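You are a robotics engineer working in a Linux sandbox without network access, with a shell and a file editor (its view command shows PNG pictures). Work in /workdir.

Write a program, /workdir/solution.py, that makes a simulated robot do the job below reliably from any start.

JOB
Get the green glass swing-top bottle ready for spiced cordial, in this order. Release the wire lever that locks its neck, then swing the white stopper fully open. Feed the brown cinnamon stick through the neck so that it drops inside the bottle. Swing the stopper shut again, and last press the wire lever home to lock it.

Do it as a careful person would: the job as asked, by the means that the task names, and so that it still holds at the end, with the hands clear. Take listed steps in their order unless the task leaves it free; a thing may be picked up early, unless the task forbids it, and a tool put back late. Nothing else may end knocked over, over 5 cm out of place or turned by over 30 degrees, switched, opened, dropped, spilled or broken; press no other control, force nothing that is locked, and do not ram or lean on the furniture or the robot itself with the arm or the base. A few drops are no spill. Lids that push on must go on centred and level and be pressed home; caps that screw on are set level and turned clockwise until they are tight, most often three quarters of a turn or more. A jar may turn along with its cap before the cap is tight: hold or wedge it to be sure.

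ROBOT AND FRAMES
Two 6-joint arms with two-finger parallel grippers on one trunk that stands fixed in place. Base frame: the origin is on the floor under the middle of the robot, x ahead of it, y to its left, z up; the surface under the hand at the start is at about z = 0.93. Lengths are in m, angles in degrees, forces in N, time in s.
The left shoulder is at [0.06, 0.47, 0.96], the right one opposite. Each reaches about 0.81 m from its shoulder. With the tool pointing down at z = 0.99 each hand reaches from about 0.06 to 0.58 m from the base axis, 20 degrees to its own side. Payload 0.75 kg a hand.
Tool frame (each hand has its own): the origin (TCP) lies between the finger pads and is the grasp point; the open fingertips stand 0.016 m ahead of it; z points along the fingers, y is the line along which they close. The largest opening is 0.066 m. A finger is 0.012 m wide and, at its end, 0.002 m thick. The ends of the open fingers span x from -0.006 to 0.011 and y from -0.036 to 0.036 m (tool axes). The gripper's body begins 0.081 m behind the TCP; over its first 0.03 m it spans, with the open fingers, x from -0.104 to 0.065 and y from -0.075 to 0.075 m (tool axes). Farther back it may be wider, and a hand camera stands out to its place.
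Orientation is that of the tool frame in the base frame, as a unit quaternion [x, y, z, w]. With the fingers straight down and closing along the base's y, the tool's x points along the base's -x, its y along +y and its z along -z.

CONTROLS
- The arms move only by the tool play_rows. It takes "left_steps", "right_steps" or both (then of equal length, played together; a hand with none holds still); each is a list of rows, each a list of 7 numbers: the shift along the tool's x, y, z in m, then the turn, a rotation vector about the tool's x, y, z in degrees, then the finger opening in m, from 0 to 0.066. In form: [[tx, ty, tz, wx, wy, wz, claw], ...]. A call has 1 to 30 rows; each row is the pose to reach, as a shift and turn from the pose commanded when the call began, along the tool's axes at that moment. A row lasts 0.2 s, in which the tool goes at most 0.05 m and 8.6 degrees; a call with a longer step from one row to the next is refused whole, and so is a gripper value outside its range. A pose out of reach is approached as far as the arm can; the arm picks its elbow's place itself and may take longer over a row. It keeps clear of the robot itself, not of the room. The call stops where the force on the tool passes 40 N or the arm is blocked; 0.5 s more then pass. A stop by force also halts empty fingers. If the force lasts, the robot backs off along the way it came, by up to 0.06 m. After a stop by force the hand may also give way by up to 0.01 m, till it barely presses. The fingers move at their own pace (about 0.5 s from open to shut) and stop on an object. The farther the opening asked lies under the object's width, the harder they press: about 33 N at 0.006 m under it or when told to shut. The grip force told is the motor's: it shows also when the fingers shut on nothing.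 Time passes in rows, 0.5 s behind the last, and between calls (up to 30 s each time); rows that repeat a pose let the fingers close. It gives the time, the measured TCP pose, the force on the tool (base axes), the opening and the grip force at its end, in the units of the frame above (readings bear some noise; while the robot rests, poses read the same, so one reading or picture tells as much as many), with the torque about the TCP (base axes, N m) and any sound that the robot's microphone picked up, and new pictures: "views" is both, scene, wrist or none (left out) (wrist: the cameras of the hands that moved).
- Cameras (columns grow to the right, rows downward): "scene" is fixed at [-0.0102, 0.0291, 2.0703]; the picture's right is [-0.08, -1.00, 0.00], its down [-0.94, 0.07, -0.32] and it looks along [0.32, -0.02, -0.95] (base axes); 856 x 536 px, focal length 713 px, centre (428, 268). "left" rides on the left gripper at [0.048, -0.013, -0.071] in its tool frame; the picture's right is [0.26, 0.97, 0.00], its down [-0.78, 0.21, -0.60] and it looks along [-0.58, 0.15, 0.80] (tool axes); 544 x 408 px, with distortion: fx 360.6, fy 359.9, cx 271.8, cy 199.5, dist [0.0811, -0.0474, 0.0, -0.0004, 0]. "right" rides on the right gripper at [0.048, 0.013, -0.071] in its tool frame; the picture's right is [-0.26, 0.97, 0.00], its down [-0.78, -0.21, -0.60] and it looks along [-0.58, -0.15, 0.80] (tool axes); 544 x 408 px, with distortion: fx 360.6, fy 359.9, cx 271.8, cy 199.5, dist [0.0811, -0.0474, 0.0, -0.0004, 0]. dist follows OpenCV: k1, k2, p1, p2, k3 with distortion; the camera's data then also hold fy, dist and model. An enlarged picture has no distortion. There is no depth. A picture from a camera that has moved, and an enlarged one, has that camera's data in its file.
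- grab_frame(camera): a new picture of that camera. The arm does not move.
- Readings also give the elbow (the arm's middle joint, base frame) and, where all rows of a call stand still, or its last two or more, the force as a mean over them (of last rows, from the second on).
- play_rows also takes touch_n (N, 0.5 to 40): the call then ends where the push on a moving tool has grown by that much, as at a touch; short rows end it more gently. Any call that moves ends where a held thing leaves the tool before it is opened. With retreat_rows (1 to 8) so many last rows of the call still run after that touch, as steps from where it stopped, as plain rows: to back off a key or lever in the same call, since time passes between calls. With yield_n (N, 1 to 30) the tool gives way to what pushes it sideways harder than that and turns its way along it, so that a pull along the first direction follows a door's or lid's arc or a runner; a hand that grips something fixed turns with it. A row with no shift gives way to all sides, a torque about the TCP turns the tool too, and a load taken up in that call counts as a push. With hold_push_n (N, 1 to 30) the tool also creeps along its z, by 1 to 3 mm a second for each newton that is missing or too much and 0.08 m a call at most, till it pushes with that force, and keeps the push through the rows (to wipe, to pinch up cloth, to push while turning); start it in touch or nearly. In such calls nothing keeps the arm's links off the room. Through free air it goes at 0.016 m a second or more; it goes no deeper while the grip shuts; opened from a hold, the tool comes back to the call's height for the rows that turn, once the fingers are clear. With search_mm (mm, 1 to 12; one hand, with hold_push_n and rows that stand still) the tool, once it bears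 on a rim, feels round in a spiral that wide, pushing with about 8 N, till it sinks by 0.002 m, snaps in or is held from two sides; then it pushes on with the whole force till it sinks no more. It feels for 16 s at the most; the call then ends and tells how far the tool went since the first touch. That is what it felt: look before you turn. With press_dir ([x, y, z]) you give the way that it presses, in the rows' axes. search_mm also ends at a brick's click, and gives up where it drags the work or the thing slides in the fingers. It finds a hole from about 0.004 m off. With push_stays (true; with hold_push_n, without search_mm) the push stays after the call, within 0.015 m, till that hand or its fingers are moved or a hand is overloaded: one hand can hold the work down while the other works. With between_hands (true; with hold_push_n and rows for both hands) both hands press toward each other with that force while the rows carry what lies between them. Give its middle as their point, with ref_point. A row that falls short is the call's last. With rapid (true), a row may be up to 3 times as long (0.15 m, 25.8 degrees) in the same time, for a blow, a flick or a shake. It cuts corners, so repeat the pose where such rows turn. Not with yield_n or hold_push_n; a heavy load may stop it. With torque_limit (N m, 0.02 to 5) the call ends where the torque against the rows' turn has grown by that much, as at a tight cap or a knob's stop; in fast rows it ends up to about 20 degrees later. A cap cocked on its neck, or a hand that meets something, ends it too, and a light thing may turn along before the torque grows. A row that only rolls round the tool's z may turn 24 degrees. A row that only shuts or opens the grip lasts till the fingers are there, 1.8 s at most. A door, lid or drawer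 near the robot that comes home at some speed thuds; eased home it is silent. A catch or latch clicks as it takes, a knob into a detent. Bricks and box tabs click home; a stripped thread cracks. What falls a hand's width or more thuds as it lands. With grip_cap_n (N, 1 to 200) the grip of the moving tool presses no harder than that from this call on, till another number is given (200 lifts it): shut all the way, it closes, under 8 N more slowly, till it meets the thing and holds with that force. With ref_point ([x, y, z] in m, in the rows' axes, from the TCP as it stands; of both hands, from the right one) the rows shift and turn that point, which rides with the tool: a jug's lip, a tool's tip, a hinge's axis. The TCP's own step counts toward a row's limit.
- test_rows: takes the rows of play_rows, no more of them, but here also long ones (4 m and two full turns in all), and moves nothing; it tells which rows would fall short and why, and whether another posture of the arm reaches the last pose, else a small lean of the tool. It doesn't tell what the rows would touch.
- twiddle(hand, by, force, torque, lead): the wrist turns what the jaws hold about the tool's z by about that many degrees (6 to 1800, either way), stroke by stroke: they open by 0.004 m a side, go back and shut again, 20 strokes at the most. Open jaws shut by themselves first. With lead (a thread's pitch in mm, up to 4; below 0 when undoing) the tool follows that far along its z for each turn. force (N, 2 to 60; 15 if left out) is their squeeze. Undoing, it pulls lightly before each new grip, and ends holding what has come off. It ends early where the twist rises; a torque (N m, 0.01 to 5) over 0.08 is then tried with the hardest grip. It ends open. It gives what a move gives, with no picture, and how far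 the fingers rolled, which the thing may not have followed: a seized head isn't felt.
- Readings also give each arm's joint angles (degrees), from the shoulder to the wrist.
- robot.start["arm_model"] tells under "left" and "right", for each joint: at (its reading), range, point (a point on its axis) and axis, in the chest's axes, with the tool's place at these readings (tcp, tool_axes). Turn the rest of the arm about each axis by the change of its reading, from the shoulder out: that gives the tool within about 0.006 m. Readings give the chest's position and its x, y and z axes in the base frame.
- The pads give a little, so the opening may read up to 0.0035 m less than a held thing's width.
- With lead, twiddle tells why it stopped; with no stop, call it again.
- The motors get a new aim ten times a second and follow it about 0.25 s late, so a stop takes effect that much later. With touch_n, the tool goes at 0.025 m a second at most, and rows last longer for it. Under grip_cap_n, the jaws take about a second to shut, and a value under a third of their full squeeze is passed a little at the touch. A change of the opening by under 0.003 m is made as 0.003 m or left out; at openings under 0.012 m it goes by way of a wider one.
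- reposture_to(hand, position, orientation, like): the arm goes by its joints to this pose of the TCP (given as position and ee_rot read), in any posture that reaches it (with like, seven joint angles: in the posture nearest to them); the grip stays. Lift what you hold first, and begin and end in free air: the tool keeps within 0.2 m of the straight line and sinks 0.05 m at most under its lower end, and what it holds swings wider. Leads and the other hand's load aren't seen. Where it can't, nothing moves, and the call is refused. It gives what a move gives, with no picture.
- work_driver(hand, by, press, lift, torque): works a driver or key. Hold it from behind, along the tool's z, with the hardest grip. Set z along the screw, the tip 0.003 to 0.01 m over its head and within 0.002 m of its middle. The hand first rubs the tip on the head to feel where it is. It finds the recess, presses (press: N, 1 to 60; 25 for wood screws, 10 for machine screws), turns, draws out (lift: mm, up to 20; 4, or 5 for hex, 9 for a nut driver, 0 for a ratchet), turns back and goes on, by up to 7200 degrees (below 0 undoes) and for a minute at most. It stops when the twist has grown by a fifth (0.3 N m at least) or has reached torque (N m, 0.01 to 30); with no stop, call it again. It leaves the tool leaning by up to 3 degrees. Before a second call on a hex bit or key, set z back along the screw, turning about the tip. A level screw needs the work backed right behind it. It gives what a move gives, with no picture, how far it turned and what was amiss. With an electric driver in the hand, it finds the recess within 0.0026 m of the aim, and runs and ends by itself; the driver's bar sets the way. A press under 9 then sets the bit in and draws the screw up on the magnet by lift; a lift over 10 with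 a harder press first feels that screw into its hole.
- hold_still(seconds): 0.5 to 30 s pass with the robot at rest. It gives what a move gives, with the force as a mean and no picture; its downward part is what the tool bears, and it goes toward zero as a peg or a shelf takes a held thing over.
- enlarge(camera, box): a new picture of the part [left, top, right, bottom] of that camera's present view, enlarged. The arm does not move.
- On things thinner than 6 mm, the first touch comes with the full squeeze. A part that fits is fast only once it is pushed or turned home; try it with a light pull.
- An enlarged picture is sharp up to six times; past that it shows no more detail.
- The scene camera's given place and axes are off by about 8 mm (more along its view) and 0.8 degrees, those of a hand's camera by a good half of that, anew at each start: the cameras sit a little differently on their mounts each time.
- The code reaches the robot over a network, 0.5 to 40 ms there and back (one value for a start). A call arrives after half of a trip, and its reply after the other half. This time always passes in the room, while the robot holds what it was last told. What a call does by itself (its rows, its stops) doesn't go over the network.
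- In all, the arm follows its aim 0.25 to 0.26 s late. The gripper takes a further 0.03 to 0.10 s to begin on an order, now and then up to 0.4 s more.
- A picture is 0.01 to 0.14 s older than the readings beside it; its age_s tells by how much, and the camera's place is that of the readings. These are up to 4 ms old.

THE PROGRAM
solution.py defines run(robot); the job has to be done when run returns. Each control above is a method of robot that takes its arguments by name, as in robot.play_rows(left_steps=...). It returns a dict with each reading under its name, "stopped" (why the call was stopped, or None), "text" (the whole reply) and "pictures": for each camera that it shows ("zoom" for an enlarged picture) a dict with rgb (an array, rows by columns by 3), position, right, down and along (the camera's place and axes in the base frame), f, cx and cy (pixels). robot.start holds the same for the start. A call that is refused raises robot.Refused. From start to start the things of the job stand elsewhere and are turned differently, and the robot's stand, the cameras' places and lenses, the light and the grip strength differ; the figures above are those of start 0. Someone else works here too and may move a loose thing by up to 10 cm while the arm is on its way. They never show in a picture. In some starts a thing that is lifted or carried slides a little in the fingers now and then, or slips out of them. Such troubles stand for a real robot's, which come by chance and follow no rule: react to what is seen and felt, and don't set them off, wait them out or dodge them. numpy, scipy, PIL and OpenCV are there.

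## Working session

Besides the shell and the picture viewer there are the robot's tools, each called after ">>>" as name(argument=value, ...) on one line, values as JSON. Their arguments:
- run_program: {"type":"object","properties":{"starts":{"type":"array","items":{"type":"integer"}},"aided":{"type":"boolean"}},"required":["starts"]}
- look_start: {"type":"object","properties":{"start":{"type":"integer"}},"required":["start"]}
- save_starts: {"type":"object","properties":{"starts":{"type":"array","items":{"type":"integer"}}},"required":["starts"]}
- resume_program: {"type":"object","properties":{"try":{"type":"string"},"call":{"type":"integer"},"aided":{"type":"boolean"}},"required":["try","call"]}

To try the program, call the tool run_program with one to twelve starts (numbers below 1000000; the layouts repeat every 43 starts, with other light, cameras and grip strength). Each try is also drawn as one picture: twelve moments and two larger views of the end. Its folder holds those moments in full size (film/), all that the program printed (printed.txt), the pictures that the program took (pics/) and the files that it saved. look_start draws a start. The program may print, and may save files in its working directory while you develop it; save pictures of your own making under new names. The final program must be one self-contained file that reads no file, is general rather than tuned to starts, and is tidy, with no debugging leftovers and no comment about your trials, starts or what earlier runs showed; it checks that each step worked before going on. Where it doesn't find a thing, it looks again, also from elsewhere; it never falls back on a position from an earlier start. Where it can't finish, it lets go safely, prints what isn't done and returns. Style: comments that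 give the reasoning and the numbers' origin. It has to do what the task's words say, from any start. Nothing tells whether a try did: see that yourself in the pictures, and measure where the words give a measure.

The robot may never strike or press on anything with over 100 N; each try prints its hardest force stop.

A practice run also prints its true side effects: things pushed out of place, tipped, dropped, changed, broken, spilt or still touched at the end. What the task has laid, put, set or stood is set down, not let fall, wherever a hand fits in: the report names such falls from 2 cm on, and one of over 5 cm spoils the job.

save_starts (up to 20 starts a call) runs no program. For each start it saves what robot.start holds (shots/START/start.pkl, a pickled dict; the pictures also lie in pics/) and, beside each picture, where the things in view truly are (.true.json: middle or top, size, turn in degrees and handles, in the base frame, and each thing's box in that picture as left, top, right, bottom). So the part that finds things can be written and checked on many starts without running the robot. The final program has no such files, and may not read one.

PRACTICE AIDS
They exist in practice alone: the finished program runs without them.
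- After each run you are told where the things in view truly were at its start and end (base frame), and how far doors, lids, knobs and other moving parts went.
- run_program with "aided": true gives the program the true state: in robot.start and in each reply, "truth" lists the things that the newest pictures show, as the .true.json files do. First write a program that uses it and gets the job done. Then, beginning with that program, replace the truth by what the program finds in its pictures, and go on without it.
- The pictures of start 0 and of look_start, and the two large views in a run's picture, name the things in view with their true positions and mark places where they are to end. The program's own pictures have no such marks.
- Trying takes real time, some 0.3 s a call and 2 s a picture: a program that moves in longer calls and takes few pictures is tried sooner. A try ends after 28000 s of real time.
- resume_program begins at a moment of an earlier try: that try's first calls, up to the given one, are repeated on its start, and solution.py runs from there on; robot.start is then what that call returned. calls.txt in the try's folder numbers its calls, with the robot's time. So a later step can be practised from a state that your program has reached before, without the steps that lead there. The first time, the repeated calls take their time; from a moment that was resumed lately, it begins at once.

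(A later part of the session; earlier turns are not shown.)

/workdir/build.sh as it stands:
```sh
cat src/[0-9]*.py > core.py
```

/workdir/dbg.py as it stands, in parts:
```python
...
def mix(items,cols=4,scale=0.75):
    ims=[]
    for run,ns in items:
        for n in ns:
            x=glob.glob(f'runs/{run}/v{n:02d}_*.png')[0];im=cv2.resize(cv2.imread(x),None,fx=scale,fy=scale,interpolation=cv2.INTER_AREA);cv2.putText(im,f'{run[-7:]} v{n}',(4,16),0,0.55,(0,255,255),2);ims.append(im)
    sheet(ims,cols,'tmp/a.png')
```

```bash
cd /workdir; cat src/6_*.py
```

```text
# ---------------------------------------------------------------- the job

# True fits score 0.4 to 0.7; a wrong place scores under 0.25 as a bottle, wood grain up to 0.45 as a stick.
BOTTLE_FIT, STICK_FIT, HELD_FIT = 0.3, 0.5, 0.42
# Enough to clear the counter in spite of the arm's errors, and too little to topple if it slips.
LIFT = 18 * MM
# The jaws' full squeeze carries the bottle; about a third of it does for the cap and the brittle stick.
FULL_GRIP, LIGHT_GRIP = 200, 14
STICK_GAP = 5 * MM, 13 * MM
# The stick is let go once it is this far into the mouth; the hand's camera loses the mouth this far above it.
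FED_DEPTH, MOUTH_IN_VIEW = 8 * MM, 38 * MM
ATTEMPTS = 6


class Job:
    def __init__(self, robot):
        self.robot = robot
        self.left, self.right = Hand(robot, "left"), Hand(robot, "right")
        self.scene = View(robot.start["pictures"]["scene"])
        self.bottle = self.stick = None     # as last seen by any camera
        self.stood = None                   # the bottle where it was first taken hold of
        self.holder = None                  # the hand whose jaws are shut on the bottle
        self.lifted = False                 # whether it has the bottle off the counter
        self.held = None                    # the stick in the right tool's axes, while it is held
        self.picked = None                  # the right arm's joint angles as it took the stick

    # ------------------------------------------------------------ finding things

    def scene_overview(self):
        """A picture of the counter, and a way to enlarge parts of it."""
        return (View(self.robot.grab_frame(camera="scene")["pictures"]["scene"]),
                lambda point, half: View(enlarge(self.robot, "scene", self.scene, point, half)))

    def overviews(self, bend):
        """The scene camera's overview; then, as the wall cupboard may hide things from it, those of the free hands.

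        They look out from their home postures, which pass above the bottle, with the wrist at that bend."""
        yield self.scene_overview()
        for hand in (self.right, self.left):
            if hand is not self.holder:
                self.withdraw(hand)
                for waist in (45, 15):
                    hand.glide(np.r_[waist, hand.home[1:5], bend, hand.home[6]])
                    yield hand.view_of(hand.grab()), hand.look
                hand.glide(hand.home)

    def find_bottle(self):
        angles = self.bottle.angles if self.bottle else (0.0, 0.0)
        # Open, the bottle shows no white cap; then, or if no white spot is it, the counter is searched patch by patch.
        patches = sorted((np.array([x, y, MOUTH_Z]) for x in (0.38, 0.52, 0.66) for y in (-0.12, 0.02, 0.16)),
                         key=lambda place: flat_distance(place, self.bottle.origin if self.bottle else BEST_PLACE))
        for view, zoom in self.overviews(80):
            spots = bottle_candidates(view) if angles[1] < 30 else []
            for place, reaches in [(spot, [0.025]) for spot in spots] + [(patch, [0.1, 0.025]) for patch in patches]:
                if not view.shows(view.project(place[None]))[0]:
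                    continue
                for reach in reaches:
                    bottle = fit_bottle(zoom(place, 0.035 + reach), Bottle(place, np.eye(3), angles), reach, 1.5, (1.0, 1.0), True)
                    place = bottle.origin
                if bottle.score > BOTTLE_FIT:
                    self.bottle = Bottle(np.r_[place[:2], MOUTH_Z], turn(UP, bottle.facing), angles)
                    return
        raise Trouble("the bottle was not found")

    def stick_in(self, view, zoom):
        """The stick lying on the counter in this picture, or None."""
        for guess in stick_candidates(view):
            close = zoom(guess.origin, 0.06)
            stick = fit_stick(close, guess, 0.012)
            if stick.score > STICK_FIT and not (self.bottle and flat_distance(stick.origin, self.bottle.origin) < 0.03):
                return Stick(close.on_plane(stick.origin, guess.origin, UP), turn(UP, stick.facing))
        return None

    def find_stick(self):
        self.stick = next(filter(None, (self.stick_in(*overview) for overview in self.overviews(105))), None)
        if self.stick is None:
            raise Trouble("the cinnamon stick was not found")

    def sight(self, hand, reach=0.012, doubt=None, any_facing=False):
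        """Fit the bottle anew in this hand's camera; doubt names a hinge that may be anywhere in its swing.

        The bottle is upright, so its seeming lean shows how the hand droops."""
        origin, axes, (lever, stopper) = hand.bottle.origin, hand.bottle.axes, self.bottle.angles
        view = hand.look(origin - axes[:, 2] * 18 * MM, 0.05 + 0.5 * reach)
        if self.held and hand is self.right:
            view.hide(hand.point(self.held.at(np.sign(Stick.corners) * STICK_HALF)))
        angles, swings = {None: ([(lever, stopper)], (1.0, 1.0)),
                          "lever": ([(a, stopper) for a in (0, 20, 40, LEVER_OPEN)], (8.0, 1.0)),
                          "stopper": ([(lever, a) for a in np.linspace(0, STOPPER_OPEN, 6)], (3.0, 10.0))}[doubt]
        bottle = best_fit([fit_bottle(view, Bottle(origin, axes, a), reach, 4.0, swings, any_facing) for a in angles], hand.bottle)
        if bottle.score < BOTTLE_FIT or np.linalg.norm(bottle.origin - origin) > reach + 0.012:
            raise Trouble("the bottle was not seen where it should be")
        fix = onto(bottle.axes[:, 2], UP)
        hand.droop, bottle = fix @ hand.droop, bottle.moved(spin=fix, about=hand.p)
        bottle.angles = np.clip(bottle.angles if doubt else self.bottle.angles, 0, (LEVER_OPEN, STOPPER_OPEN))
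        self.bottle = hand.bottle = bottle
        return bottle

    def sight_stick(self, guess, reach):
        stick = fit_stick(self.right.look(guess.origin, 0.045 + reach), guess, reach)
        if stick.score < STICK_FIT:
            raise Trouble("the stick was not seen where it should be")
        return stick

    def sight_held(self):
        """See how the stick sits in the fingers: it may have slid along itself or swung about the pinch.

        The hand's camera cannot tell how far ahead its end is; the scene camera sees just that. The
        bottle, which shows in both, ties the two together. Gives the leading end's place from the mouth."""
        hand = self.right
        pinch, across, mouth = hand.point(PINCH), hand.axes[:, 1], hand.bottle.origin
        view = View(enlarge(self.robot, "scene", self.scene, (pinch + mouth) / 2, 0.07))
        bottle = fit_bottle(view, hand.bottle, 0.05, 1.5, (1.0, 1.0))
        if bottle.score < BOTTLE_FIT:
            raise Trouble("the bottle's mouth was not seen from above")
        view.position = view.position + mouth - bottle.origin
        guess = Stick(hand.point(self.held.origin), hand.axes @ self.held.axes)
        stick = best_fit([fit_stick(view, guess.moved(spin=turn(across, swing), about=pinch), 0.014, pinched=True)
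                          for swing in range(-48, 49, 8)], guess)
        if stick.score < HELD_FIT or not STICK_GAP[0] < hand.gap < STICK_GAP[1]:
            raise Trouble("the stick is not in the fingers")
        stick.origin = view.on_plane(stick.origin, pinch, across)
        self.held = Stick((stick.origin - hand.p) @ hand.axes, hand.axes.T @ stick.axes)
        return stick.at([STICK_HALF[0], 0, 0]) - mouth

    # ------------------------------------------------------------ moving the bottle

    def come_near(self, hand):
        """Have this hand open before the bottle, with a fresh sight of it, and the right one out of its way."""
        if self.holder is hand:
            self.withdraw(self.right)
            self.let_go()
            return self.sight(hand)
        self.withdraw(self.right)
        self.find_bottle()
        self.withdraw(self.right)
        hand.bottle = self.bottle
        hand.travel(hold_pose(hand, self.bottle.origin, heading(self.bottle.origin - hand.shoulder), 0.11), WRIST_UP)
        self.sight(hand, 0.04, any_facing=True)

    def take_hold(self, hand, azimuth):
        def distance():
            return flat_distance(hand.point(HOLD_POINT), hand.bottle.origin)

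        now = heading(hand.axes[:, 2])
        if abs(azimuth - now) > 8:
            # Over a wide swivel the arm's error changes by more than the jaws clear the glass.
            hand.move(hold_pose(hand, hand.bottle.origin, now, max(distance(), 0.07)), step=0.012)
            steps, far = np.linspace(0, 1, int(abs(azimuth - now) / 5) + 2)[1:], distance()
            hand.follow([hold_pose(hand, hand.bottle.origin, now + (azimuth - now) * t, far + (0.07 - far) * t) for t in steps], swing=6)
            self.sight(hand, 0.03)
        if distance() > 0.05:
            hand.settle(hold_pose(hand, hand.bottle.origin, azimuth, 0.04), 2 * MM)
            self.sight(hand, 0.02)
        # The open jaws clear the glass by 6 mm a side; shut off-centre they would tilt the bottle.
        for _ in range(3):
            hand.settle(hold_pose(hand, hand.bottle.origin, azimuth), step=0.01)
            self.sight(hand)
            if np.linalg.norm(hand.point(HOLD_POINT) + UP * HOLD_DEPTH - hand.bottle.origin) < 3 * MM:
                break
        self.holder, self.stood = hand, self.stood or hand.bottle
        hand.set_gap(0.0, grip_cap_n=FULL_GRIP)
        if abs(hand.gap - HOLD_GAP) > 7 * MM:
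            raise Trouble("the jaws did not shut on the bottle's shoulder")

    def let_go(self):
        if self.holder:
            self.holder.set_gap(FULL_GAP)
            self.holder = None

    def stroke(self, hand, grip, place, spin):
        """Take the bottle at the heading grip, carry it just off the counter to place, turned by spin, and set it down."""
        self.take_hold(hand, grip)
        start = hand.bottle.origin + UP * LIFT
        way = np.r_[(place - start)[:2], 0.0]
        self.lifted = True
        hand.settle(hold_pose(hand, start, grip), 3 * MM, step=0.005)
        steps = np.linspace(0, 1, int(max(abs(spin) / 4, np.linalg.norm(way) / 0.012)) + 2)[1:]
        hand.follow([hold_pose(hand, start + way * t, grip + spin * t) for t in steps])
        hand.settle(hold_pose(hand, start + way, grip + spin), 3 * MM)
        hand.bottle = hand.bottle.moved(UP * LIFT + way, turn(UP, spin))
        self.set_down(hand)
        self.sight(hand, 0.02)

    def set_down(self, hand):
        before = hand.p
        hand.lower(0.0, LIFT + 0.04)
        hand.bottle, self.lifted = hand.bottle.moved(hand.p - before), False
        self.let_go()

    def bring(self, hand, goal, turning_place):
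        """Stand the bottle as goal stands. What one stroke cannot turn is turned at turning_place first."""
        for _ in range(4):
            origin, spin = hand.bottle.origin, wrap(goal.facing - hand.bottle.facing)
            if flat_distance(origin, goal.origin) < 0.015 and abs(spin) < 6:
                return
            place, (here, there, midway) = goal.origin, (hold_range(hand, p) for p in (origin, goal.origin, turning_place))
            if here is None or there is None:
                raise Trouble("the bottle is out of reach")
            if not there[0] - here[1] - 4 < spin < there[1] - here[0] + 4:
                # Go the way round that suits two strokes better, and share the turn between them.
                least, most = midway[0] - here[1] + there[0] - midway[1], midway[1] - here[0] + there[1] - midway[0]
                spin = min(spin, spin - 360 * np.sign(spin), key=lambda s: abs(2 * s - least - most))
                spin = np.interp(spin, (least, most), (midway[0] - here[1], midway[1] - here[0]))
                place, there = turning_place, midway
            # Both ends of the stroke keep equally far, in proportion, from the ends of their ranges.
            span = (there[0] - here[1], there[1] - here[0] + 1e-6)
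            self.stroke(hand, np.interp(spin, span, here[::-1]), place, np.clip(spin, *span))
        raise Trouble("the bottle did not come to stand as wanted")

    def steady(self, anew=False):
        """Have the left hand hold the bottle, stood where the right one can work on it."""
        if self.holder and not anew:
            return
        left = self.left
        if self.stick is None:
            self.find_stick()
        stand = work_stand(left, self.right, self.stick)
        self.come_near(left)
        self.bring(left, stand, stand.origin)
        self.take_hold(left, left.bottle.facing + HOLD_SIDE)
        left.rest()

    # ------------------------------------------------------------ lever and stopper

    def approach(self, pose, doubt):
        """Bring the right hand to 2 cm from pose(bottle, back), looking at the bottle on the way."""
        hand = self.right
        if hand.bottle is None:
            hand.bottle = self.left.bottle
            hand.travel(pose(hand.bottle, 0.09), WRIST_UP)
        else:
            hand.settle(pose(hand.bottle, 0.06), 3 * MM)
        self.sight(hand, 0.04, doubt)
        hand.settle(pose(hand.bottle, 0.022))
        self.sight(hand, 0.015)

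    def release_lever(self):
        self.steady()
        hand = self.right
        self.approach(lambda bottle, back: lever_pose(hand, bottle, *LEVER_LIFT[0], back), "lever")
        bottle = hand.bottle
        hand.settle(lever_pose(hand, bottle, *LEVER_LIFT[0]), step=0.006)
        hand.follow([lever_pose(hand, bottle, *point) for point in LEVER_LIFT[1:]], step=0.003, free=False)
        hand.follow([lever_pose(hand, bottle, *LEVER_LIFT[-2], back) for back in (0.0, 0.035)], step=0.008)
        if self.sight(hand, doubt="lever").lever < LEVER_OPEN - 8:
            raise Trouble("the lever did not come up")

    def swing_stopper(self, target):
        """Pinch the cap and roll it about its hinge, 5 degrees past the stop for the arm's softness."""
        def room(angle):
            # Open, the cap lies close by the neck: one finger has to go in between them.
            return 0.032 if angle > 60 else 0.044

        self.steady()
        hand = self.right
        self.approach(lambda bottle, back: stopper_pose(hand, bottle, self.bottle.stopper, back), "stopper")
        bottle, way = hand.bottle, 1 if target else -1
        hand.set_gap(room(bottle.stopper))
        hand.settle(stopper_pose(hand, bottle, bottle.stopper), step=0.006)
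        hand.set_gap(0.0, grip_cap_n=LIGHT_GRIP)
        if abs(hand.gap - 0.022) > 0.005:
            raise Trouble("the fingers did not get the stopper")
        # The last 20 degrees go slowly, to ease it onto its stop.
        angles = np.r_[np.arange(bottle.stopper, target - 20 * way, 5 * way), np.arange(target - 20 * way, target + 6 * way, 2 * way)]
        hand.follow([stopper_pose(hand, bottle, a) for a in angles if (a - bottle.stopper) * way > 0], swing=6, free=False)
        hand.set_gap(room(target))
        hand.move(stopper_pose(hand, bottle, target, 0.035), step=0.008)
        hand.set_gap(FULL_GAP)
        if abs(self.sight(hand, 0.015, "stopper").stopper - target) > 6:
            raise Trouble("the stopper did not go all the way")
        self.bottle.angles[1] = target

    def open_stopper(self):
        self.swing_stopper(STOPPER_OPEN)

    def shut_stopper(self):
        self.swing_stopper(0.0)

    def lock_lever(self):
        self.steady()
        hand, above = self.right, LEVER_OPEN + 14
        self.approach(lambda bottle, back: press_pose(hand, bottle, above, back=back), "lever")
        bottle = hand.bottle
        hand.settle(press_pose(hand, bottle, above), step=0.006)
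        hand.sounds.clear()
        hand.follow([press_pose(hand, bottle, a) for a in np.arange(above - 4, -1, -5)], step=0.003, free=False)
        for down in np.arange(2, 16, 3) * MM:
            clicked = "click" in " ".join(hand.sounds)
            hand.move(press_pose(hand, bottle, 0, down), step=0.002, free=False)
            if clicked:
                break
        hand.follow([press_pose(hand, bottle, 15, back=back) for back in (0.0, 0.035)], step=0.008)
        if self.sight(hand, doubt="lever").lever > 5:
            raise Trouble("the lever did not lock")
        self.bottle.angles[0] = 0.0

    # ------------------------------------------------------------ the stick

    def pick_stick(self):
        hand = self.right
        self.withdraw(hand)
        self.find_stick()
        pick = best_pick(hand, pick_choices(hand, self.stick), self.left.bottle, 0.02)
        if pick is None:
            self.steady(anew=True)
            pick = best_pick(hand, pick_choices(hand, self.stick), self.left.bottle, 0.01)
        if pick is None:
            raise Trouble("there is no room to pick up the stick")
        _, stick, tilt, lean = pick
        hand.travel(pick_pose(hand, stick, tilt, lean, 0.07), WRIST_DOWN)
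        stick = self.sight_stick(stick, 0.04)
        hand.settle(pick_pose(hand, stick, tilt, lean, 0.025), 2 * MM)
        stick = self.sight_stick(stick, 0.012)
        # Half open, a leaning hand's lower finger meets the counter hardly before the other.
        p, R = pick_pose(hand, stick, tilt, lean)
        hand.settle((p + UP * 0.015, R), gap=0.026)
        hand.lower(0.01, 0.04)
        hand.set_gap(0.0, grip_cap_n=LIGHT_GRIP)
        self.held, self.picked = as_picked(tilt), hand.q
        hand.move(self.over_stick(), step=0.01)
        if not STICK_GAP[0] < hand.gap < STICK_GAP[1]:
            raise Trouble("the fingers did not get the stick")

    def over_stick(self):
        """Clear of the counter where the stick was picked, and drawn in a little, as the arm may be at full stretch."""
        p, R = self.right.pose_at(self.picked)
        return p + UP * 0.02 - R[:, 2] * 0.04 + unit(self.right.shoulder - p) * 0.02, R

    def lay_stick(self):
        """Take the stick back to where it lay."""
        hand = self.right
        if flat_distance(hand.p, self.bottle.origin) < 0.06:
            hand.shift(UP * 0.03, step=0.006)
        self.back_off(hand, 0.16)
        hand.glide(hand.solve(self.over_stick(), self.picked))
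        p, R = hand.pose_at(self.picked)
        hand.settle((p + UP * 0.025, R), 3 * MM)
        hand.lower(0.0, 0.05)

    def feed_stick(self):
        self.steady()
        if self.held is None:
            self.pick_stick()
        hand = self.right
        hand.bottle = self.left.bottle
        side = feed_side(hand, hand.bottle, self.held) or LEVER_SIDE - 20

        def pose(height, back=0.0, aside=0.0):
            return feed_pose(hand, hand.bottle, self.held, side, height, back, aside)

        # The hand turns level well away from the bottle, and all the way over the counter.
        q = hand.posture(pose(0.035, 0.16), WRIST_DOWN, FULL_REACH)
        if q is None:
            raise Trouble("the stick cannot be brought upright to the mouth")
        hand.glide(q)
        # Beside the neck, the camera sees it all between the stick and the edge of its picture.
        for back, reach in ((0.08, 0.04), (0.045, 0.012)):
            hand.settle(pose(0.0, back, 0.014), 2 * MM)
            self.sight(hand, reach)
            self.sight_held()
        # The fingers, thicker farther back, stay 2 mm off the lip; more is needed if they point upward.
        lowest = 10 * MM - 14 * MM * min(self.held.axes[2, 0], 0)
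        if stick_out(self.held) < lowest + FED_DEPTH + 2 * MM:
            raise Trouble("too little of the stick stands out of the fingers")
        hand.follow([pose(stick_out(self.held) + 14 * MM, back) for back in (0.045, 0.0)], step=0.012)
        for _ in range(12):
            height = (hand.point(PINCH) - hand.bottle.origin)[2]
            if height < MOUTH_IN_VIEW:
                self.sight(hand, 0.008)
            end, out = self.sight_held(), stick_out(self.held)
            # The bore leaves the stick 4.5 mm a side: above it, aim better than that; within it, allow for error.
            centred = flat_distance(end, 0) < (3 if end[2] > -4 * MM else 6) * MM
            if centred and end[2] < -FED_DEPTH:
                break
            hand.move(pose(max(out + end[2] - 0.012, out - 2 * FED_DEPTH, lowest) if centred else out + 7 * MM), step=0.004)
        else:
            raise Trouble("the stick did not go into the mouth")
        hand.sounds.clear()
        hand.set_gap(0.02)
        self.held = None
        hand.shift(UP * 0.015 - hand.axes[:, 2] * 0.04, step=0.01)
        landed = "thud" in " ".join(hand.sounds)
        self.withdraw(hand)
        astray = self.stick_in(*self.scene_overview())
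        if not landed or astray and flat_distance(astray.origin, self.bottle.origin) > 0.06:
            raise Trouble("the stick did not drop into the bottle")

    # ------------------------------------------------------------ finishing and recovering

    def back_off(self, hand, distance):
        """Straight back from the bottle, if the hand is nearer to it than that."""
        short = distance - flat_distance(hand.p, self.bottle.origin) if self.bottle else 0.0
        if short > 0:
            hand.shift(UP * 0.01 - hand.axes[:, 2] * short, step=0.012)

    def withdraw(self, hand):
        """Home, out of the scene camera's way."""
        self.back_off(hand, 0.11)
        if hand.aim_gap < FULL_GAP and not (self.held and hand is self.right):
            hand.set_gap(FULL_GAP)
        hand.go_home()
        hand.bottle = None

    def put_back(self):
        left = self.left
        self.come_near(left)
        self.bring(left, self.stood, BEST_PLACE)
        self.withdraw(left)

    def clear_right(self):
        hand = self.right
        if self.held and STICK_GAP[0] < hand.gap < STICK_GAP[1]:
            self.lay_stick()
        self.held = None
        if hand.gap < 0.03:
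            hand.set_gap(0.032)
        if hand.p[2] < COUNTER_Z + 0.05:
            hand.shift(UP * 0.02 - hand.axes[:, 2] * 0.04)
        self.withdraw(hand)

    def clear_left(self):
        try:
            if self.lifted:
                self.set_down(self.left)
        finally:
            self.lifted = False
            self.let_go()
            self.withdraw(self.left)


def attempt(robot, action):
    """Do it; gives what went wrong, or None."""
    try:
        action()
    except (Trouble, robot.Refused) as trouble:
        return str(trouble)
    return None


def run(robot):
    job = Job(robot)
    steps = [("release the wire lever", job.release_lever), ("swing the stopper open", job.open_stopper),
             ("drop the cinnamon stick into the bottle", job.feed_stick), ("swing the stopper shut", job.shut_stopper),
             ("press the wire lever home", job.lock_lever), ("put the bottle back", job.put_back)]
    for number, (name, step) in enumerate(steps):
        for failures in range(ATTEMPTS):
            trouble = attempt(robot, step)
            if trouble is None:
                break
            print(f"Could not {name}: {trouble}.")
            attempt(robot, job.clear_right)
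            if job.lifted or job.holder is None or failures % 2:
                attempt(robot, job.clear_left)
        else:
            print("Not done: " + "; ".join(name for name, _ in steps[number:]) + ".")
            return
    print("Done.")
```

```bash
cd /workdir; cat dbg.py; cat tools.py; cat solution.py
```

```text
from core import *
import core
from tools import *
import pickle,os,glob,sys
np.set_printoptions(precision=4, suppress=True, linewidth=160)
def load(path):
    d=json.load(open(path+'.json')); d={k:(np.array(v) if isinstance(v,list) else v) for k,v in d.items()}; d['rgb']=cv2.imread(path+'.png')[:,:,::-1].copy(); return d
def dots(im,uv,col=(0,255,0)):
    for p in np.reshape(uv,(-1,2)):
        if np.all(np.abs(p)<5000): cv2.circle(im,tuple(np.round(p).astype(int)),1,col,-1)
def things(t):
    if isinstance(t,dict): t=t.get('things',t)
    return {x['name']:x for x in t} if t else {}
def tr(t,short=0):
    T=things(t);o=''
    for k,n in (('apple bottle wire lever','lever'),('apple bottle stopper','stopper')):
        if k in T: o+=f" {n[0].upper()}{T[k]['now']:.0f}"
    for k in ('apple bottle','cinnamon stick')[:2-short]:
        if k in T: o+=f" {(np.array(T[k]['centre'])*1000).round().astype(int)} y{wrap(T[k]['yaw']-90):.0f} t{T[k]['tilt']}"
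    return o
CNT=[0];TAPE=[None]
def save(im,name):
    CNT[0]+=1;cv2.imwrite(f'v{CNT[0]:02d}_{name}.png',im)
def scene(robot,c,half=0.06):
    v=View(enlarge(robot,'scene',View(robot.start['pictures']['scene']),c,half));save(cv2.resize(v.rgb[:,:,::-1],(544,340)),'scene');print('scene',tr(robot.last_truth));return v
def show(run,cols=4,first=0,last=None,scale=0.75,pick=None):
    f=sorted(glob.glob(f'runs/{run}*/v*.png'),key=lambda x:int(x.split('/v')[-1].split('_')[0]))
    f=[x for x in f if int(x.split('/v')[-1].split('_')[0]) in pick] if pick else f[first:last];ims=[]
    for x in f:
        im=cv2.resize(cv2.imread(x),None,fx=scale,fy=scale,interpolation=cv2.INTER_AREA);cv2.putText(im,x.split('/')[-1][:-4],(4,16),0,0.55,(0,255,255),2);ims.append(im)
    sheet(ims,cols,'tmp/a.png')
def draw(view,b):
    im=view.rgb[:,:,::-1].copy()
    if b is not None:
      for (p,w,h),col in zip(b.outlines(view),((255,255,0),(0,255,255),(255,0,255),(255,0,0),(0,255,0))):
        dots(im,view.project(b.at(p)),col)
    return im
def bs(b):
    return f"{(b.origin*1000).round().astype(int)} tilt {np.degrees(b.axes[:2,2]).round(1)} psi {b.facing:.0f}"+(f" L{b.lever:.0f} S{b.stopper:.0f}" if b.hinges else '')+f" ={b.score:.2f}"
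def tape(run):
    f=open(glob.glob(f'/workdir/runs/{run}*/tape.pkl')[0],'rb');items=[]
    try:
        while True: items.append(pickle.load(f))
    except EOFError: pass
    return items
class Tape:
    """records replies; when resumed, replays those of the run named in tmp/resume.txt"""
    def __init__(self,robot):
        self.r=robot;self.Refused=robot.Refused;self.queue=[];self.n=0;self.last_truth=None
        self.start=robot.start;TAPE[0]=self
        self.f=open('tape.pkl','wb')
        if robot.start['time']>0:
            name,call=open('/workdir/tmp/resume.txt').read().split()
            items=tape(name)
            self.start=items[0];self.queue=items[1:int(call)+1]
            self.out=sys.stdout;sys.stdout=open(os.devnull,'w')
        pickle.dump(self.start,self.f);self.f.flush();self.last_truth=self.start.get('truth')
    def __getattr__(self,name):
        def call(**kw):
            if self.queue:
                n,rep=self.queue.pop(0)
                if not self.queue: sys.stdout=self.out;print('-- live from call',self.n+2)
                if n!=name: sys.stdout=self.out;raise SystemExit(f'tape mismatch {n} {name} {self.n}')
            else: rep=getattr(self.r,name)(**kw)
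            self.n+=1;pickle.dump((name,rep),self.f);self.f.flush()
            if rep.get('truth'): self.last_truth=rep['truth']
            if rep.get('stopped') or rep.get('heard'): log('STOP' if rep.get('stopped') else 'heard',rep.get('stopped') or '',rep.get('heard') or '')
            return rep
        return call
def log(*a):
    open('log.txt','a').write(' '.join(str(x) for x in (f'#{TAPE[0].n}',*a))+'\n')
def note(view,n,guess,extra=()):
    T=TAPE[0];t=things(T.last_truth)
    pickle.dump((view,guess,extra,t,n),open(f'look{CNT[0]+1:02d}.pkl','wb'))
    save(cv2.resize(draw(view,n),(544,408 if view.size[0]==544 else 340)),'b' if n.hinges else 's')
    log(f'v{CNT[0]}','d',((n.origin-guess.origin)*1000).round().astype(int),bs(n),'|',tr(T.last_truth,1) if n.hinges else tr({'things':[t['cinnamon stick']]}) if 'cinnamon stick' in t else '')
def hook():
    best=core.best_fit;last={};depth=[0]
    def wrap_fit(name):
        f=getattr(core,name)
        def g(v,b,*a,**k):
            depth[0]+=1
            try: n=f(v,b,*a,**k)
            finally: depth[0]-=1
            if last.get('group') is None: note(v,n,b,(a,k))
            else: last['group'].append((n,v,b,(a,k)))
            return n
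        setattr(core,name,g)
    wrap_fit('fit_bottle');wrap_fit('fit_stick')
    def grouped(name):
        f=getattr(Job,name)
        def g(self,*a,**k):
            last['group']=G=[];r=None
            try:
                r=f(self,*a,**k);return r
            finally:
                last['group']=None
                for kind in (Bottle,Stick):
                    H=[x for x in G if type(x[0]) is kind]
                    if H and not (name=='sight_held' and kind is Bottle and len(G)>1):
                        n,v,b,e=max(H,key=lambda x:x[0].score);note(v,n,b,e)
                if name=='sight_held' and r is not None:
                    T=things(TAPE[0].last_truth);rel=((np.array(T['cinnamon stick']['centre'])-T['apple bottle']['centre']-UP*0.104)*1000).round() if 'cinnamon stick' in T and 'apple bottle' in T else ''
                    log('   held',(self.held.origin*1000).round(1),self.held.axes[:,0].round(2),'out',round(stick_out(self.held)*1000,1),'end',(r*1000).round(1),'mid',((self.right.point(self.held.origin)-self.right.bottle.origin)*1000).round(),rel,'b=%.2f'%G[0][0].score)
        setattr(Job,name,g)
    grouped('sight');grouped('sight_held')
    follow=Arm.follow
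    def logged(h,*a,**k):
        try: follow(h,*a,**k)
        finally: open('moves.txt','a').write(f"#{TAPE[0].n} {h.name[0]} p={h.p} e={((h.p-h.pose_at(h.goal)[0])*1000).round(1)} gap={h.gap} q={h.q.round(0)} sag={h.sag.round(1)} {k}\n")
    Arm.follow=logged
    for n in [n for n in vars(Job) if n[0]!='_' and n not in('sight','let_go','sight_held','sight_stick','overviews','scene_overview','stick_in','approach','withdraw','steady','set_down','over_stick','back_off')]:
        def wrapit(f,n):
            def g(self,*a,**k):
                log(n,*[np.round(x,3) if isinstance(x,(float,np.ndarray)) else getattr(x,'name','') for x in a])
                try: return f(self,*a,**k)
                except Trouble as e: log('TROUBLE',n,e);raise
            return g
        setattr(Job,n,wrapit(getattr(Job,n),n))
def mix(items,cols=4,scale=0.75):
    ims=[]
    for run,ns in items:
        for n in ns:
            x=glob.glob(f'runs/{run}/v{n:02d}_*.png')[0];im=cv2.resize(cv2.imread(x),None,fx=scale,fy=scale,interpolation=cv2.INTER_AREA);cv2.putText(im,f'{run[-7:]} v{n}',(4,16),0,0.55,(0,255,255),2);ims.append(im)
    sheet(ims,cols,'tmp/a.png')
import json,pickle,numpy as np,cv2
import functools
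@functools.lru_cache(None)
def truth(s):
    return {x['name']:x for x in json.load(open(f'shots/{s}/pics/000_scene.true.json'))['things']}
def start(s): return pickle.load(open(f'shots/{s}/start.pkl','rb'))
def sheet(ims,cols,path):
    h=max(i.shape[0] for i in ims); w=max(i.shape[1] for i in ims)
    rows=(len(ims)+cols-1)//cols
    o=np.zeros((rows*h,cols*w,3),np.uint8)
    for k,i in enumerate(ims):
        r,c=divmod(k,cols); o[r*h:r*h+i.shape[0],c*w:c*w+i.shape[1]]=i
    cv2.imwrite(path,o)
import sys
sys.path.insert(0,'/workdir')
from dbg import *
def run(robot):
    robot=Tape(robot);hook()
    core.run(robot)
```

```bash
cd /workdir; cat t3.py t5.py t6.py t2.py; ls runs; ls runs/020_start17 | head -100
```

```text
from dbg import *
import time
class Rb: start=start(0)
L,R=Hand(Rb,'left'),Hand(Rb,'right')
for s in range(43):
    T=truth(s);t=T['cinnamon stick'];k=Stick(np.array(t['centre']),turn(UP,t['yaw']+90));t0=time.time()
    try: b=work_stand(L,R,k)
    except Trouble as e: print(s,e);continue
    c=best_pick(R,pick_choices(R,k),b,0.02);P=pick_pose(R,*c[1:]);q=R.posture(P,1);held=as_picked(c[2]);side=feed_side(R,b,held)
    # clearance on the ways
    qa=R.posture(pick_pose(R,*c[1:],0.07),1,FULL_REACH);ql=R.posture((P[0]+UP*0.02-P[1][:,2]*0.04,P[1]),1,0.6);qs=R.posture(feed_pose(R,b,held,side,0.035,0.16),1,FULL_REACH)
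    w1=[R.pose_at(R.tucked(1)*(1-u)+qa*u) for u in np.linspace(0,1,20)];w2=[R.pose_at(ql*(1-u)+qs*u) for u in np.linspace(0,1,20)]
    mill=np.array(T['coffee mill crank']['centre'])+[0,0.056,0] if 'coffee mill crank' in T else None
    def mc(p):
        loc=((np.array([[*mill[:2],z] for z in (0.96,1.0,1.04,1.06)])-p[0])@p[1])[:,None];B=HAND_BOXES.copy();B[1,1,0]=0.065;B[1,0,2]=-0.24
        return np.linalg.norm(loc-np.clip(loc,B[:,0],B[:,1]),axis=-1).min()-0.07
    print(s,b.origin[:2],round(b.facing),'tilt',c[2],'lean',c[3],'J7',q[6].round(),'side',side,'clr %.3f %.3f %.3f'%(clearance(R,P,b),min(clearance(R,p,b) for p in w1),min(clearance(R,p,b) for p in w2)),'z %.3f'%min(p[0][2] for p in w2),'' if mill is None else 'mill %.2f'%min(mc(p) for p in w1+w2+[P]),'%.0fs'%(time.time()-t0))
from dbg import *
import time
for tag in ('hover','hover2','in'):
    v,w,p,A,gap,b,held,T=pickle.load(open(f'runs/019_start0/both_{tag}.pkl','rb'))
    f=fit_bottle(v,b,0.035,1.5,(1,1))
    v.position=v.position+b.origin-f.origin
    st=T['cinnamon stick'];print('  truth rel',((np.array(st['centre'])-np.array(T['apple bottle']['centre'])-UP*0.104)*1000).round(1),st['tilt'])
    for slid,dz,sw in ((0,0,0),(9,0,4),(-9,2,12),(5,-3,-25),(0,4,37),(18,0,-10)):
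        g=Stick(p+A@held.origin,A@held.axes);g=g.moved(g.axes[:,0]*slid*MM+A[:,2]*dz*MM,turn(A[:,1],sw),p+A@PINCH)
        t0=time.time();F=[fit_stick(v,g.moved(spin=turn(A[:,1],k),about=p+A@PINCH),0.014,True) for k in range(-40,41,8)];s=best_fit(F,g);sc=s.score
        s=s.moved(v.on_plane(s.origin,p,A[:,1])-s.origin)
        print('  ',slid,dz,sw,'rel',((s.origin-b.origin)*1000).round(1),'end',((s.at([0.035,0,0])-b.origin)*1000).round(1),'held',((s.origin-p)@A*1000).round(1),(A.T@s.axes[:,0]).round(2),np.round([x.score for x in F],2),round(time.time()-t0,1))
v,w,p,A,gap,b,held,T=pickle.load(open(f'runs/019_start0/both_rel.pkl','rb'))
f=fit_bottle(v,b,0.035,1.5,(1,1));v.position=v.position+b.origin-f.origin
print('empty',np.round([fit_stick(v,g.moved(spin=turn(A[:,1],k),about=p+A@PINCH),0.014,True).score for k in range(-40,41,8)],2))
from dbg import *
import time
v,g,e,t,n=pickle.load(open('runs/020_start17/look38.pkl','rb'))
print(bs(g),e)
g=Bottle(g.origin,g.axes,(60,130))
ims=[draw(v,g)]
for reach in (0.04,0.06):
    f=fit_bottle(v,g,reach,4,(3,10));print(reach,bs(f));ims.append(draw(v,f))
g2=Bottle(np.array([.430,.053,1.140]),turn(UP,-14),(60,130));f=fit_bottle(v,g2,0.02,4,(3,10));print(bs(f));ims.append(draw(v,f))
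sheet(ims,2,'tmp/a.png')
from dbg import *
import time,importlib.util
sp=importlib.util.spec_from_file_location('v1','old/core_v1.py');v1=importlib.util.module_from_spec(sp);sp.loader.exec_module(v1)
rb=[];rk=[];E=[];t0=time.time()
for s in range(60):
    S=start(s);v=View(S['pictures']['scene']);T=truth(s)
    b=np.array(T['apple bottle']['centre']);k=np.array(T['cinnamon stick']['centre'])
    C=bottle_candidates(v);K=stick_candidates(v)
    rb.append(next((i for i,c in enumerate(C) if flat_distance(c.origin,b)<0.04),9));rk.append(next((i for i,c in enumerate(K) if flat_distance(c.origin,k)<0.05),9))
    if len(sys.argv)>1:
      for n,side in (('left',-1),('right',1)):
        (p,A),sh=fit_mount(S['pictures'][n],side);p1,A1,sh1=v1.fit_mount(S['pictures'][n],n,0.066);E.append([sh,sh1,*np.abs(p-p1)*1000])
print(''.join(map(str,rb)));print(''.join(map(str,rk)),(time.time()-t0)/60)
if E: E=np.array(E);print(E.min(0),E.mean(0),E.max(0))
004_start0
005_start0
006_start31
007_start1
007_start14
007_start17
007_start23
007_start36
007_start39
007_start4
007_start9
008_start16
009_start16
010_start16
011_start23
012_start23
013_start23
014_start23
015_start23
016_start23
017_start0
018_start0
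019_start0
020_start1
020_start17
020_start23
020_start7
calls.txt
film
film.png
log.txt
look01.pkl
look02.pkl
look03.pkl
look04.pkl
look05.pkl
look06.pkl
look07.pkl
look08.pkl
look09.pkl
look10.pkl
look11.pkl
look12.pkl
look13.pkl
look14.pkl
look15.pkl
look16.pkl
look17.pkl
look18.pkl
look19.pkl
look20.pkl
look21.pkl
look22.pkl
look23.pkl
look24.pkl
look25.pkl
look26.pkl
look27.pkl
look28.pkl
look29.pkl
look30.pkl
look31.pkl
look32.pkl
look33.pkl
look34.pkl
look35.pkl
look36.pkl
look37.pkl
look38.pkl
look39.pkl
look40.pkl
look41.pkl
look42.pkl
look43.pkl
look44.pkl
look45.pkl
look46.pkl
look47.pkl
look48.pkl
look49.pkl
look50.pkl
look51.pkl
look52.pkl
look53.pkl
look54.pkl
look55.pkl
look56.pkl
look57.pkl
look58.pkl
look59.pkl
look60.pkl
look61.pkl
moves.txt
pics
printed.txt
solution.py
tape.pkl
v01_s.png
v02_b.png
v03_b.png
v04_b.png
v05_b.png
v06_b.png
v07_b.png
v08_b.png
v09_b.png
v10_b.png
v11_b.png
v12_b.png
v13_b.png
v14_b.png
v15_b.png
v16_b.png
v17_b.png
v18_b.png
v19_b.png
v20_b.png
v21_b.png
v22_b.png
v23_b.png
v24_s.png
v25_s.png
v26_s.png
v27_b.png
v28_s.png
v29_b.png
v30_s.png
```

View /workdir/start0/pics/000_scene.png

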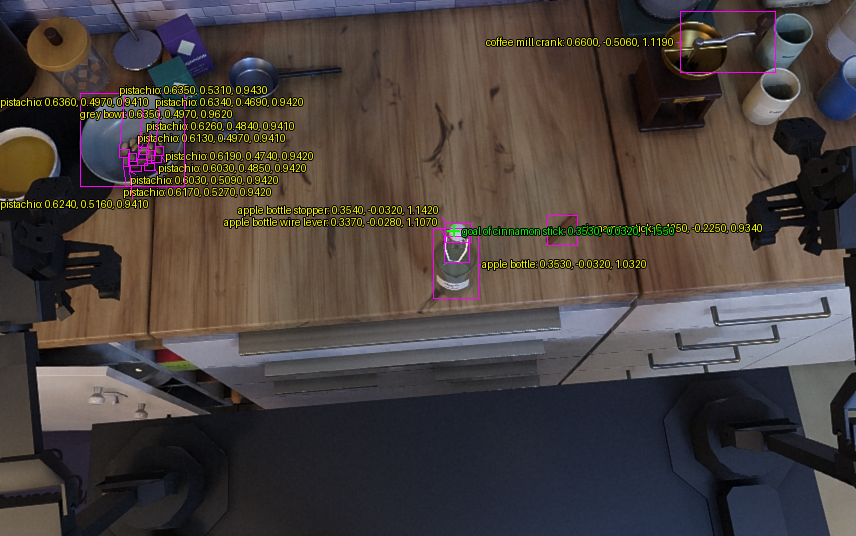

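```bash
cd /workdir; sed -n 1,200p runs/020_start17/log.txt | cut -c1-220 | sed -n 28,85p
```

```text
#74 v18 d [-6 -2 12] [ 432   43 1140] tilt [-1.4 -0.3] psi -18 L2 S-0 =0.60 |  L-0 S-0 [ 435   51 1033] y-17 t0
#79 v19 d [-1  2 -1] [ 431   45 1140] tilt [-0.7 -0.2] psi -18 L2 S0 =0.56 |  L-0 S-0 [ 435   51 1033] y-17 t0
#86 v20 d [0 1 1] [ 431   47 1141] tilt [ 0.8 -1. ] psi -17 L63 S0 =0.59 |  L60 S-0 [ 435   50 1033] y-16 t1
#86 open_stopper
#86 swing_stopper 130.0
#91 v21 d [2 6 2] [ 433   53 1141] tilt [-1.6 -0.1] psi -15 L61 S-1 =0.58 |  L60 S-0 [ 435   50 1033] y-16 t1
#94 v22 d [-2 -5 -1] [ 431   48 1139] tilt [0.6 3.4] psi -13 L60 S-1 =0.45 |  L60 S-0 [ 435   50 1033] y-16 t1
#106 v23 d [-1  4 -1] [ 430   53 1140] tilt [-1.2  1. ] psi -14 L60 S127 =0.48 |  L60 S130 [ 434   50 1033] y-16 t0
#106 feed_stick
#106 pick_stick
#110 find_stick
#112 v24 d [ 2 -1 -9] [ 496 -245  925] tilt [0.4 0.1] psi 52 =0.67 |  [ 476 -239  934] y-129 t0
#116 v25 d [-20  10   1] [ 475 -235  935] tilt [ 1.2 -1.3] psi -127 =0.63 |  [ 476 -239  934] y-129 t0
#118 v26 d [ 1  0 -1] [ 476 -235  933] tilt [ 0.4 -2.8] psi -127 =0.67 |  [ 476 -239  934] y-129 t0
#133 v27 d [ 0  4 12] [ 438   49 1139] tilt [-1.6 -1.2] psi -18 L59 S130 =0.51 |  L60 S130 [ 434   50 1033] y-16 t0
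#134 v28 d [ 1 -5  9] [ 465  -35 1143] tilt [  7.6 -56.8] psi -123 =0.49 |  [ 462  -31 1128] y-80 t89
#134    held [-12.5   0.    9.6] [ 1.   -0.01 -0.01] out 19.7 end [ 26.3 -85.8 -30.4] mid [ 27. -85.   5.] [ 28. -81.  -9.] b=0.57
#136 v29 d [ 0 -2  0] [ 438   48 1139] tilt [-0.7  0.5] psi -18 L58 S130 =0.46 |  L60 S130 [ 434   50 1033] y-16 t0
#137 v30 d [ 0 -1 -9] [ 457    8 1145] tilt [  6.3 -57. ] psi 133 =0.53 |  [ 454   12 1138] y-81 t91
#137    held [-4.2 -0.  10.7] [ 1.   -0.02 -0.01] out 28.0 end [ 18.7 -39.7 -29.1] mid [ 19. -40.   6.] [ 20. -38.   1.] b=0.58
#139 v31 d [ 0  2 -7] [ 437   50 1180] tilt [  6.1 -57. ] psi 31 =0.47 |  [ 435   51 1180] y-81 t90
#139    held [ 3.  -0.  13.2] [ 1.   -0.02 -0.01] out 35.2 end [-0.5  2.4  6. ] mid [-1.  2. 41.] [ 1.  1. 43.] b=0.45
#141 v32 d [-2  0  0] [ 436   48 1139] tilt [ 0.1 -1.2] psi -17 L59 S129 =0.37 |  L60 S130 [ 434   50 1033] y-16 t0
#142 v33 d [ 0  1 -6] [ 437   51 1161] tilt [  6.1 -57. ] psi -77 =0.52 |  [ 436   51 1168] y-81 t90
#142    held [ 9.4  0.  14.7] [ 1.   -0.02 -0.  ] out 41.6 end [  1.5   3.1 -13.2] mid [ 1.  4. 22.] [ 2.  1. 31.] b=0.46
#143 heard  thud
#150 v34 d [ 7 -3  1] [521 187 935] tilt [-0.1 -0.4] psi -1 =0.14 |  [436  51 969] y-81 t90
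#151 v35 d [1 5 0] [773 333 934] tilt [-3.5  2.7] psi 121 =0.16 |  [436  51 969] y-81 t90
#152 v36 d [-6 -1 -3] [422 125 931] tilt [-2.3  1.8] psi 104 =0.13 |  [436  51 969] y-81 t90
#153 v37 d [5 3 2] [ 565 -355  936] tilt [-0.8  2.3] psi 1 =0.38 |  [436  51 969] y-81 t90
#153 shut_stopper
#153 swing_stopper 0.0
#159 v38 d [-41 -16   9] [ 397   29 1136] tilt [11.4  5.2] psi -13 L63 S103 =0.21 |  L59 S130 [ 434   50 1033] y-16 t0
#159 TROUBLE swing_stopper the bottle was not seen where it should be
#159 TROUBLE shut_stopper the bottle was not seen where it should be
#159 clear_right
#163 shut_stopper
#163 swing_stopper 0.0
#168 v39 d [-36 -36  12] [ 402    9 1139] tilt [ 4.5 -3.9] psi -17 L57 S101 =0.21 |  L59 S130 [ 434   50 1033] y-16 t0
#168 TROUBLE swing_stopper the bottle was not seen where it should be
#168 TROUBLE shut_stopper the bottle was not seen where it should be
#168 clear_right
#172 clear_left
#177 shut_stopper
#177 swing_stopper 0.0
#177 come_near left
#177 find_bottle
#179 v40 d [ 69  28 -15] [ 449   48 1121] tilt [-1.5 -0. ] psi -16 L59 S130 =0.62 |  L59 S130 [ 434   50 1032] y-16 t0
#180 v41 d [ 0 -2  4] [ 449   46 1125] tilt [-0.9  1. ] psi -15 L61 S131 =0.54 |  L59 S130 [ 434   50 1032] y-16 t0
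#185 v42 d [-19 -13 -10] [ 429   34 1126] tilt [-2.6 -1.3] psi -19 L59 S130 =0.44 |  L59 S130 [ 434   50 1032] y-16 t0
#185 bring left  [0.42  0.04  1.136]
#185 stroke left -38.608 [0.42  0.04  1.136] -6.477
#185 take_hold left -38.608
#188 v43 d [-3 -5  3] [ 428   29 1129] tilt [ 0.4 -1.2] psi -20 L59 S129 =0.42 |  L59 S130 [ 434   50 1032] y-16 t0
#190 v44 d [2 1 1] [ 429   31 1131] tilt [ 0.2 -0.2] psi -20 L59 S130 =0.46 |  L59 S130 [ 434   50 1032] y-16 t0
#192 v45 d [3 1 2] [ 432   33 1134] tilt [ 1.8 -0.3] psi -19 L60 S130 =0.47 |  L59 S130 [ 434   50 1032] y-16 t0
#202 v46 d [ -8 -15  30] [ 412   26 1182] tilt [-9.9  6.4] psi -27 L61 S130 =0.17 |  L56 S130 [ 431   43 1033] y-22 t0
#202 TROUBLE stroke the bottle was not seen where it should be
```

```bash
cd /workdir; sh build.sh; python -c "
from dbg import *
mix([('020_start17',[25,26,27,28,29,30,31,32,33,34,35,36])])
"
```

```text
(no output)
```

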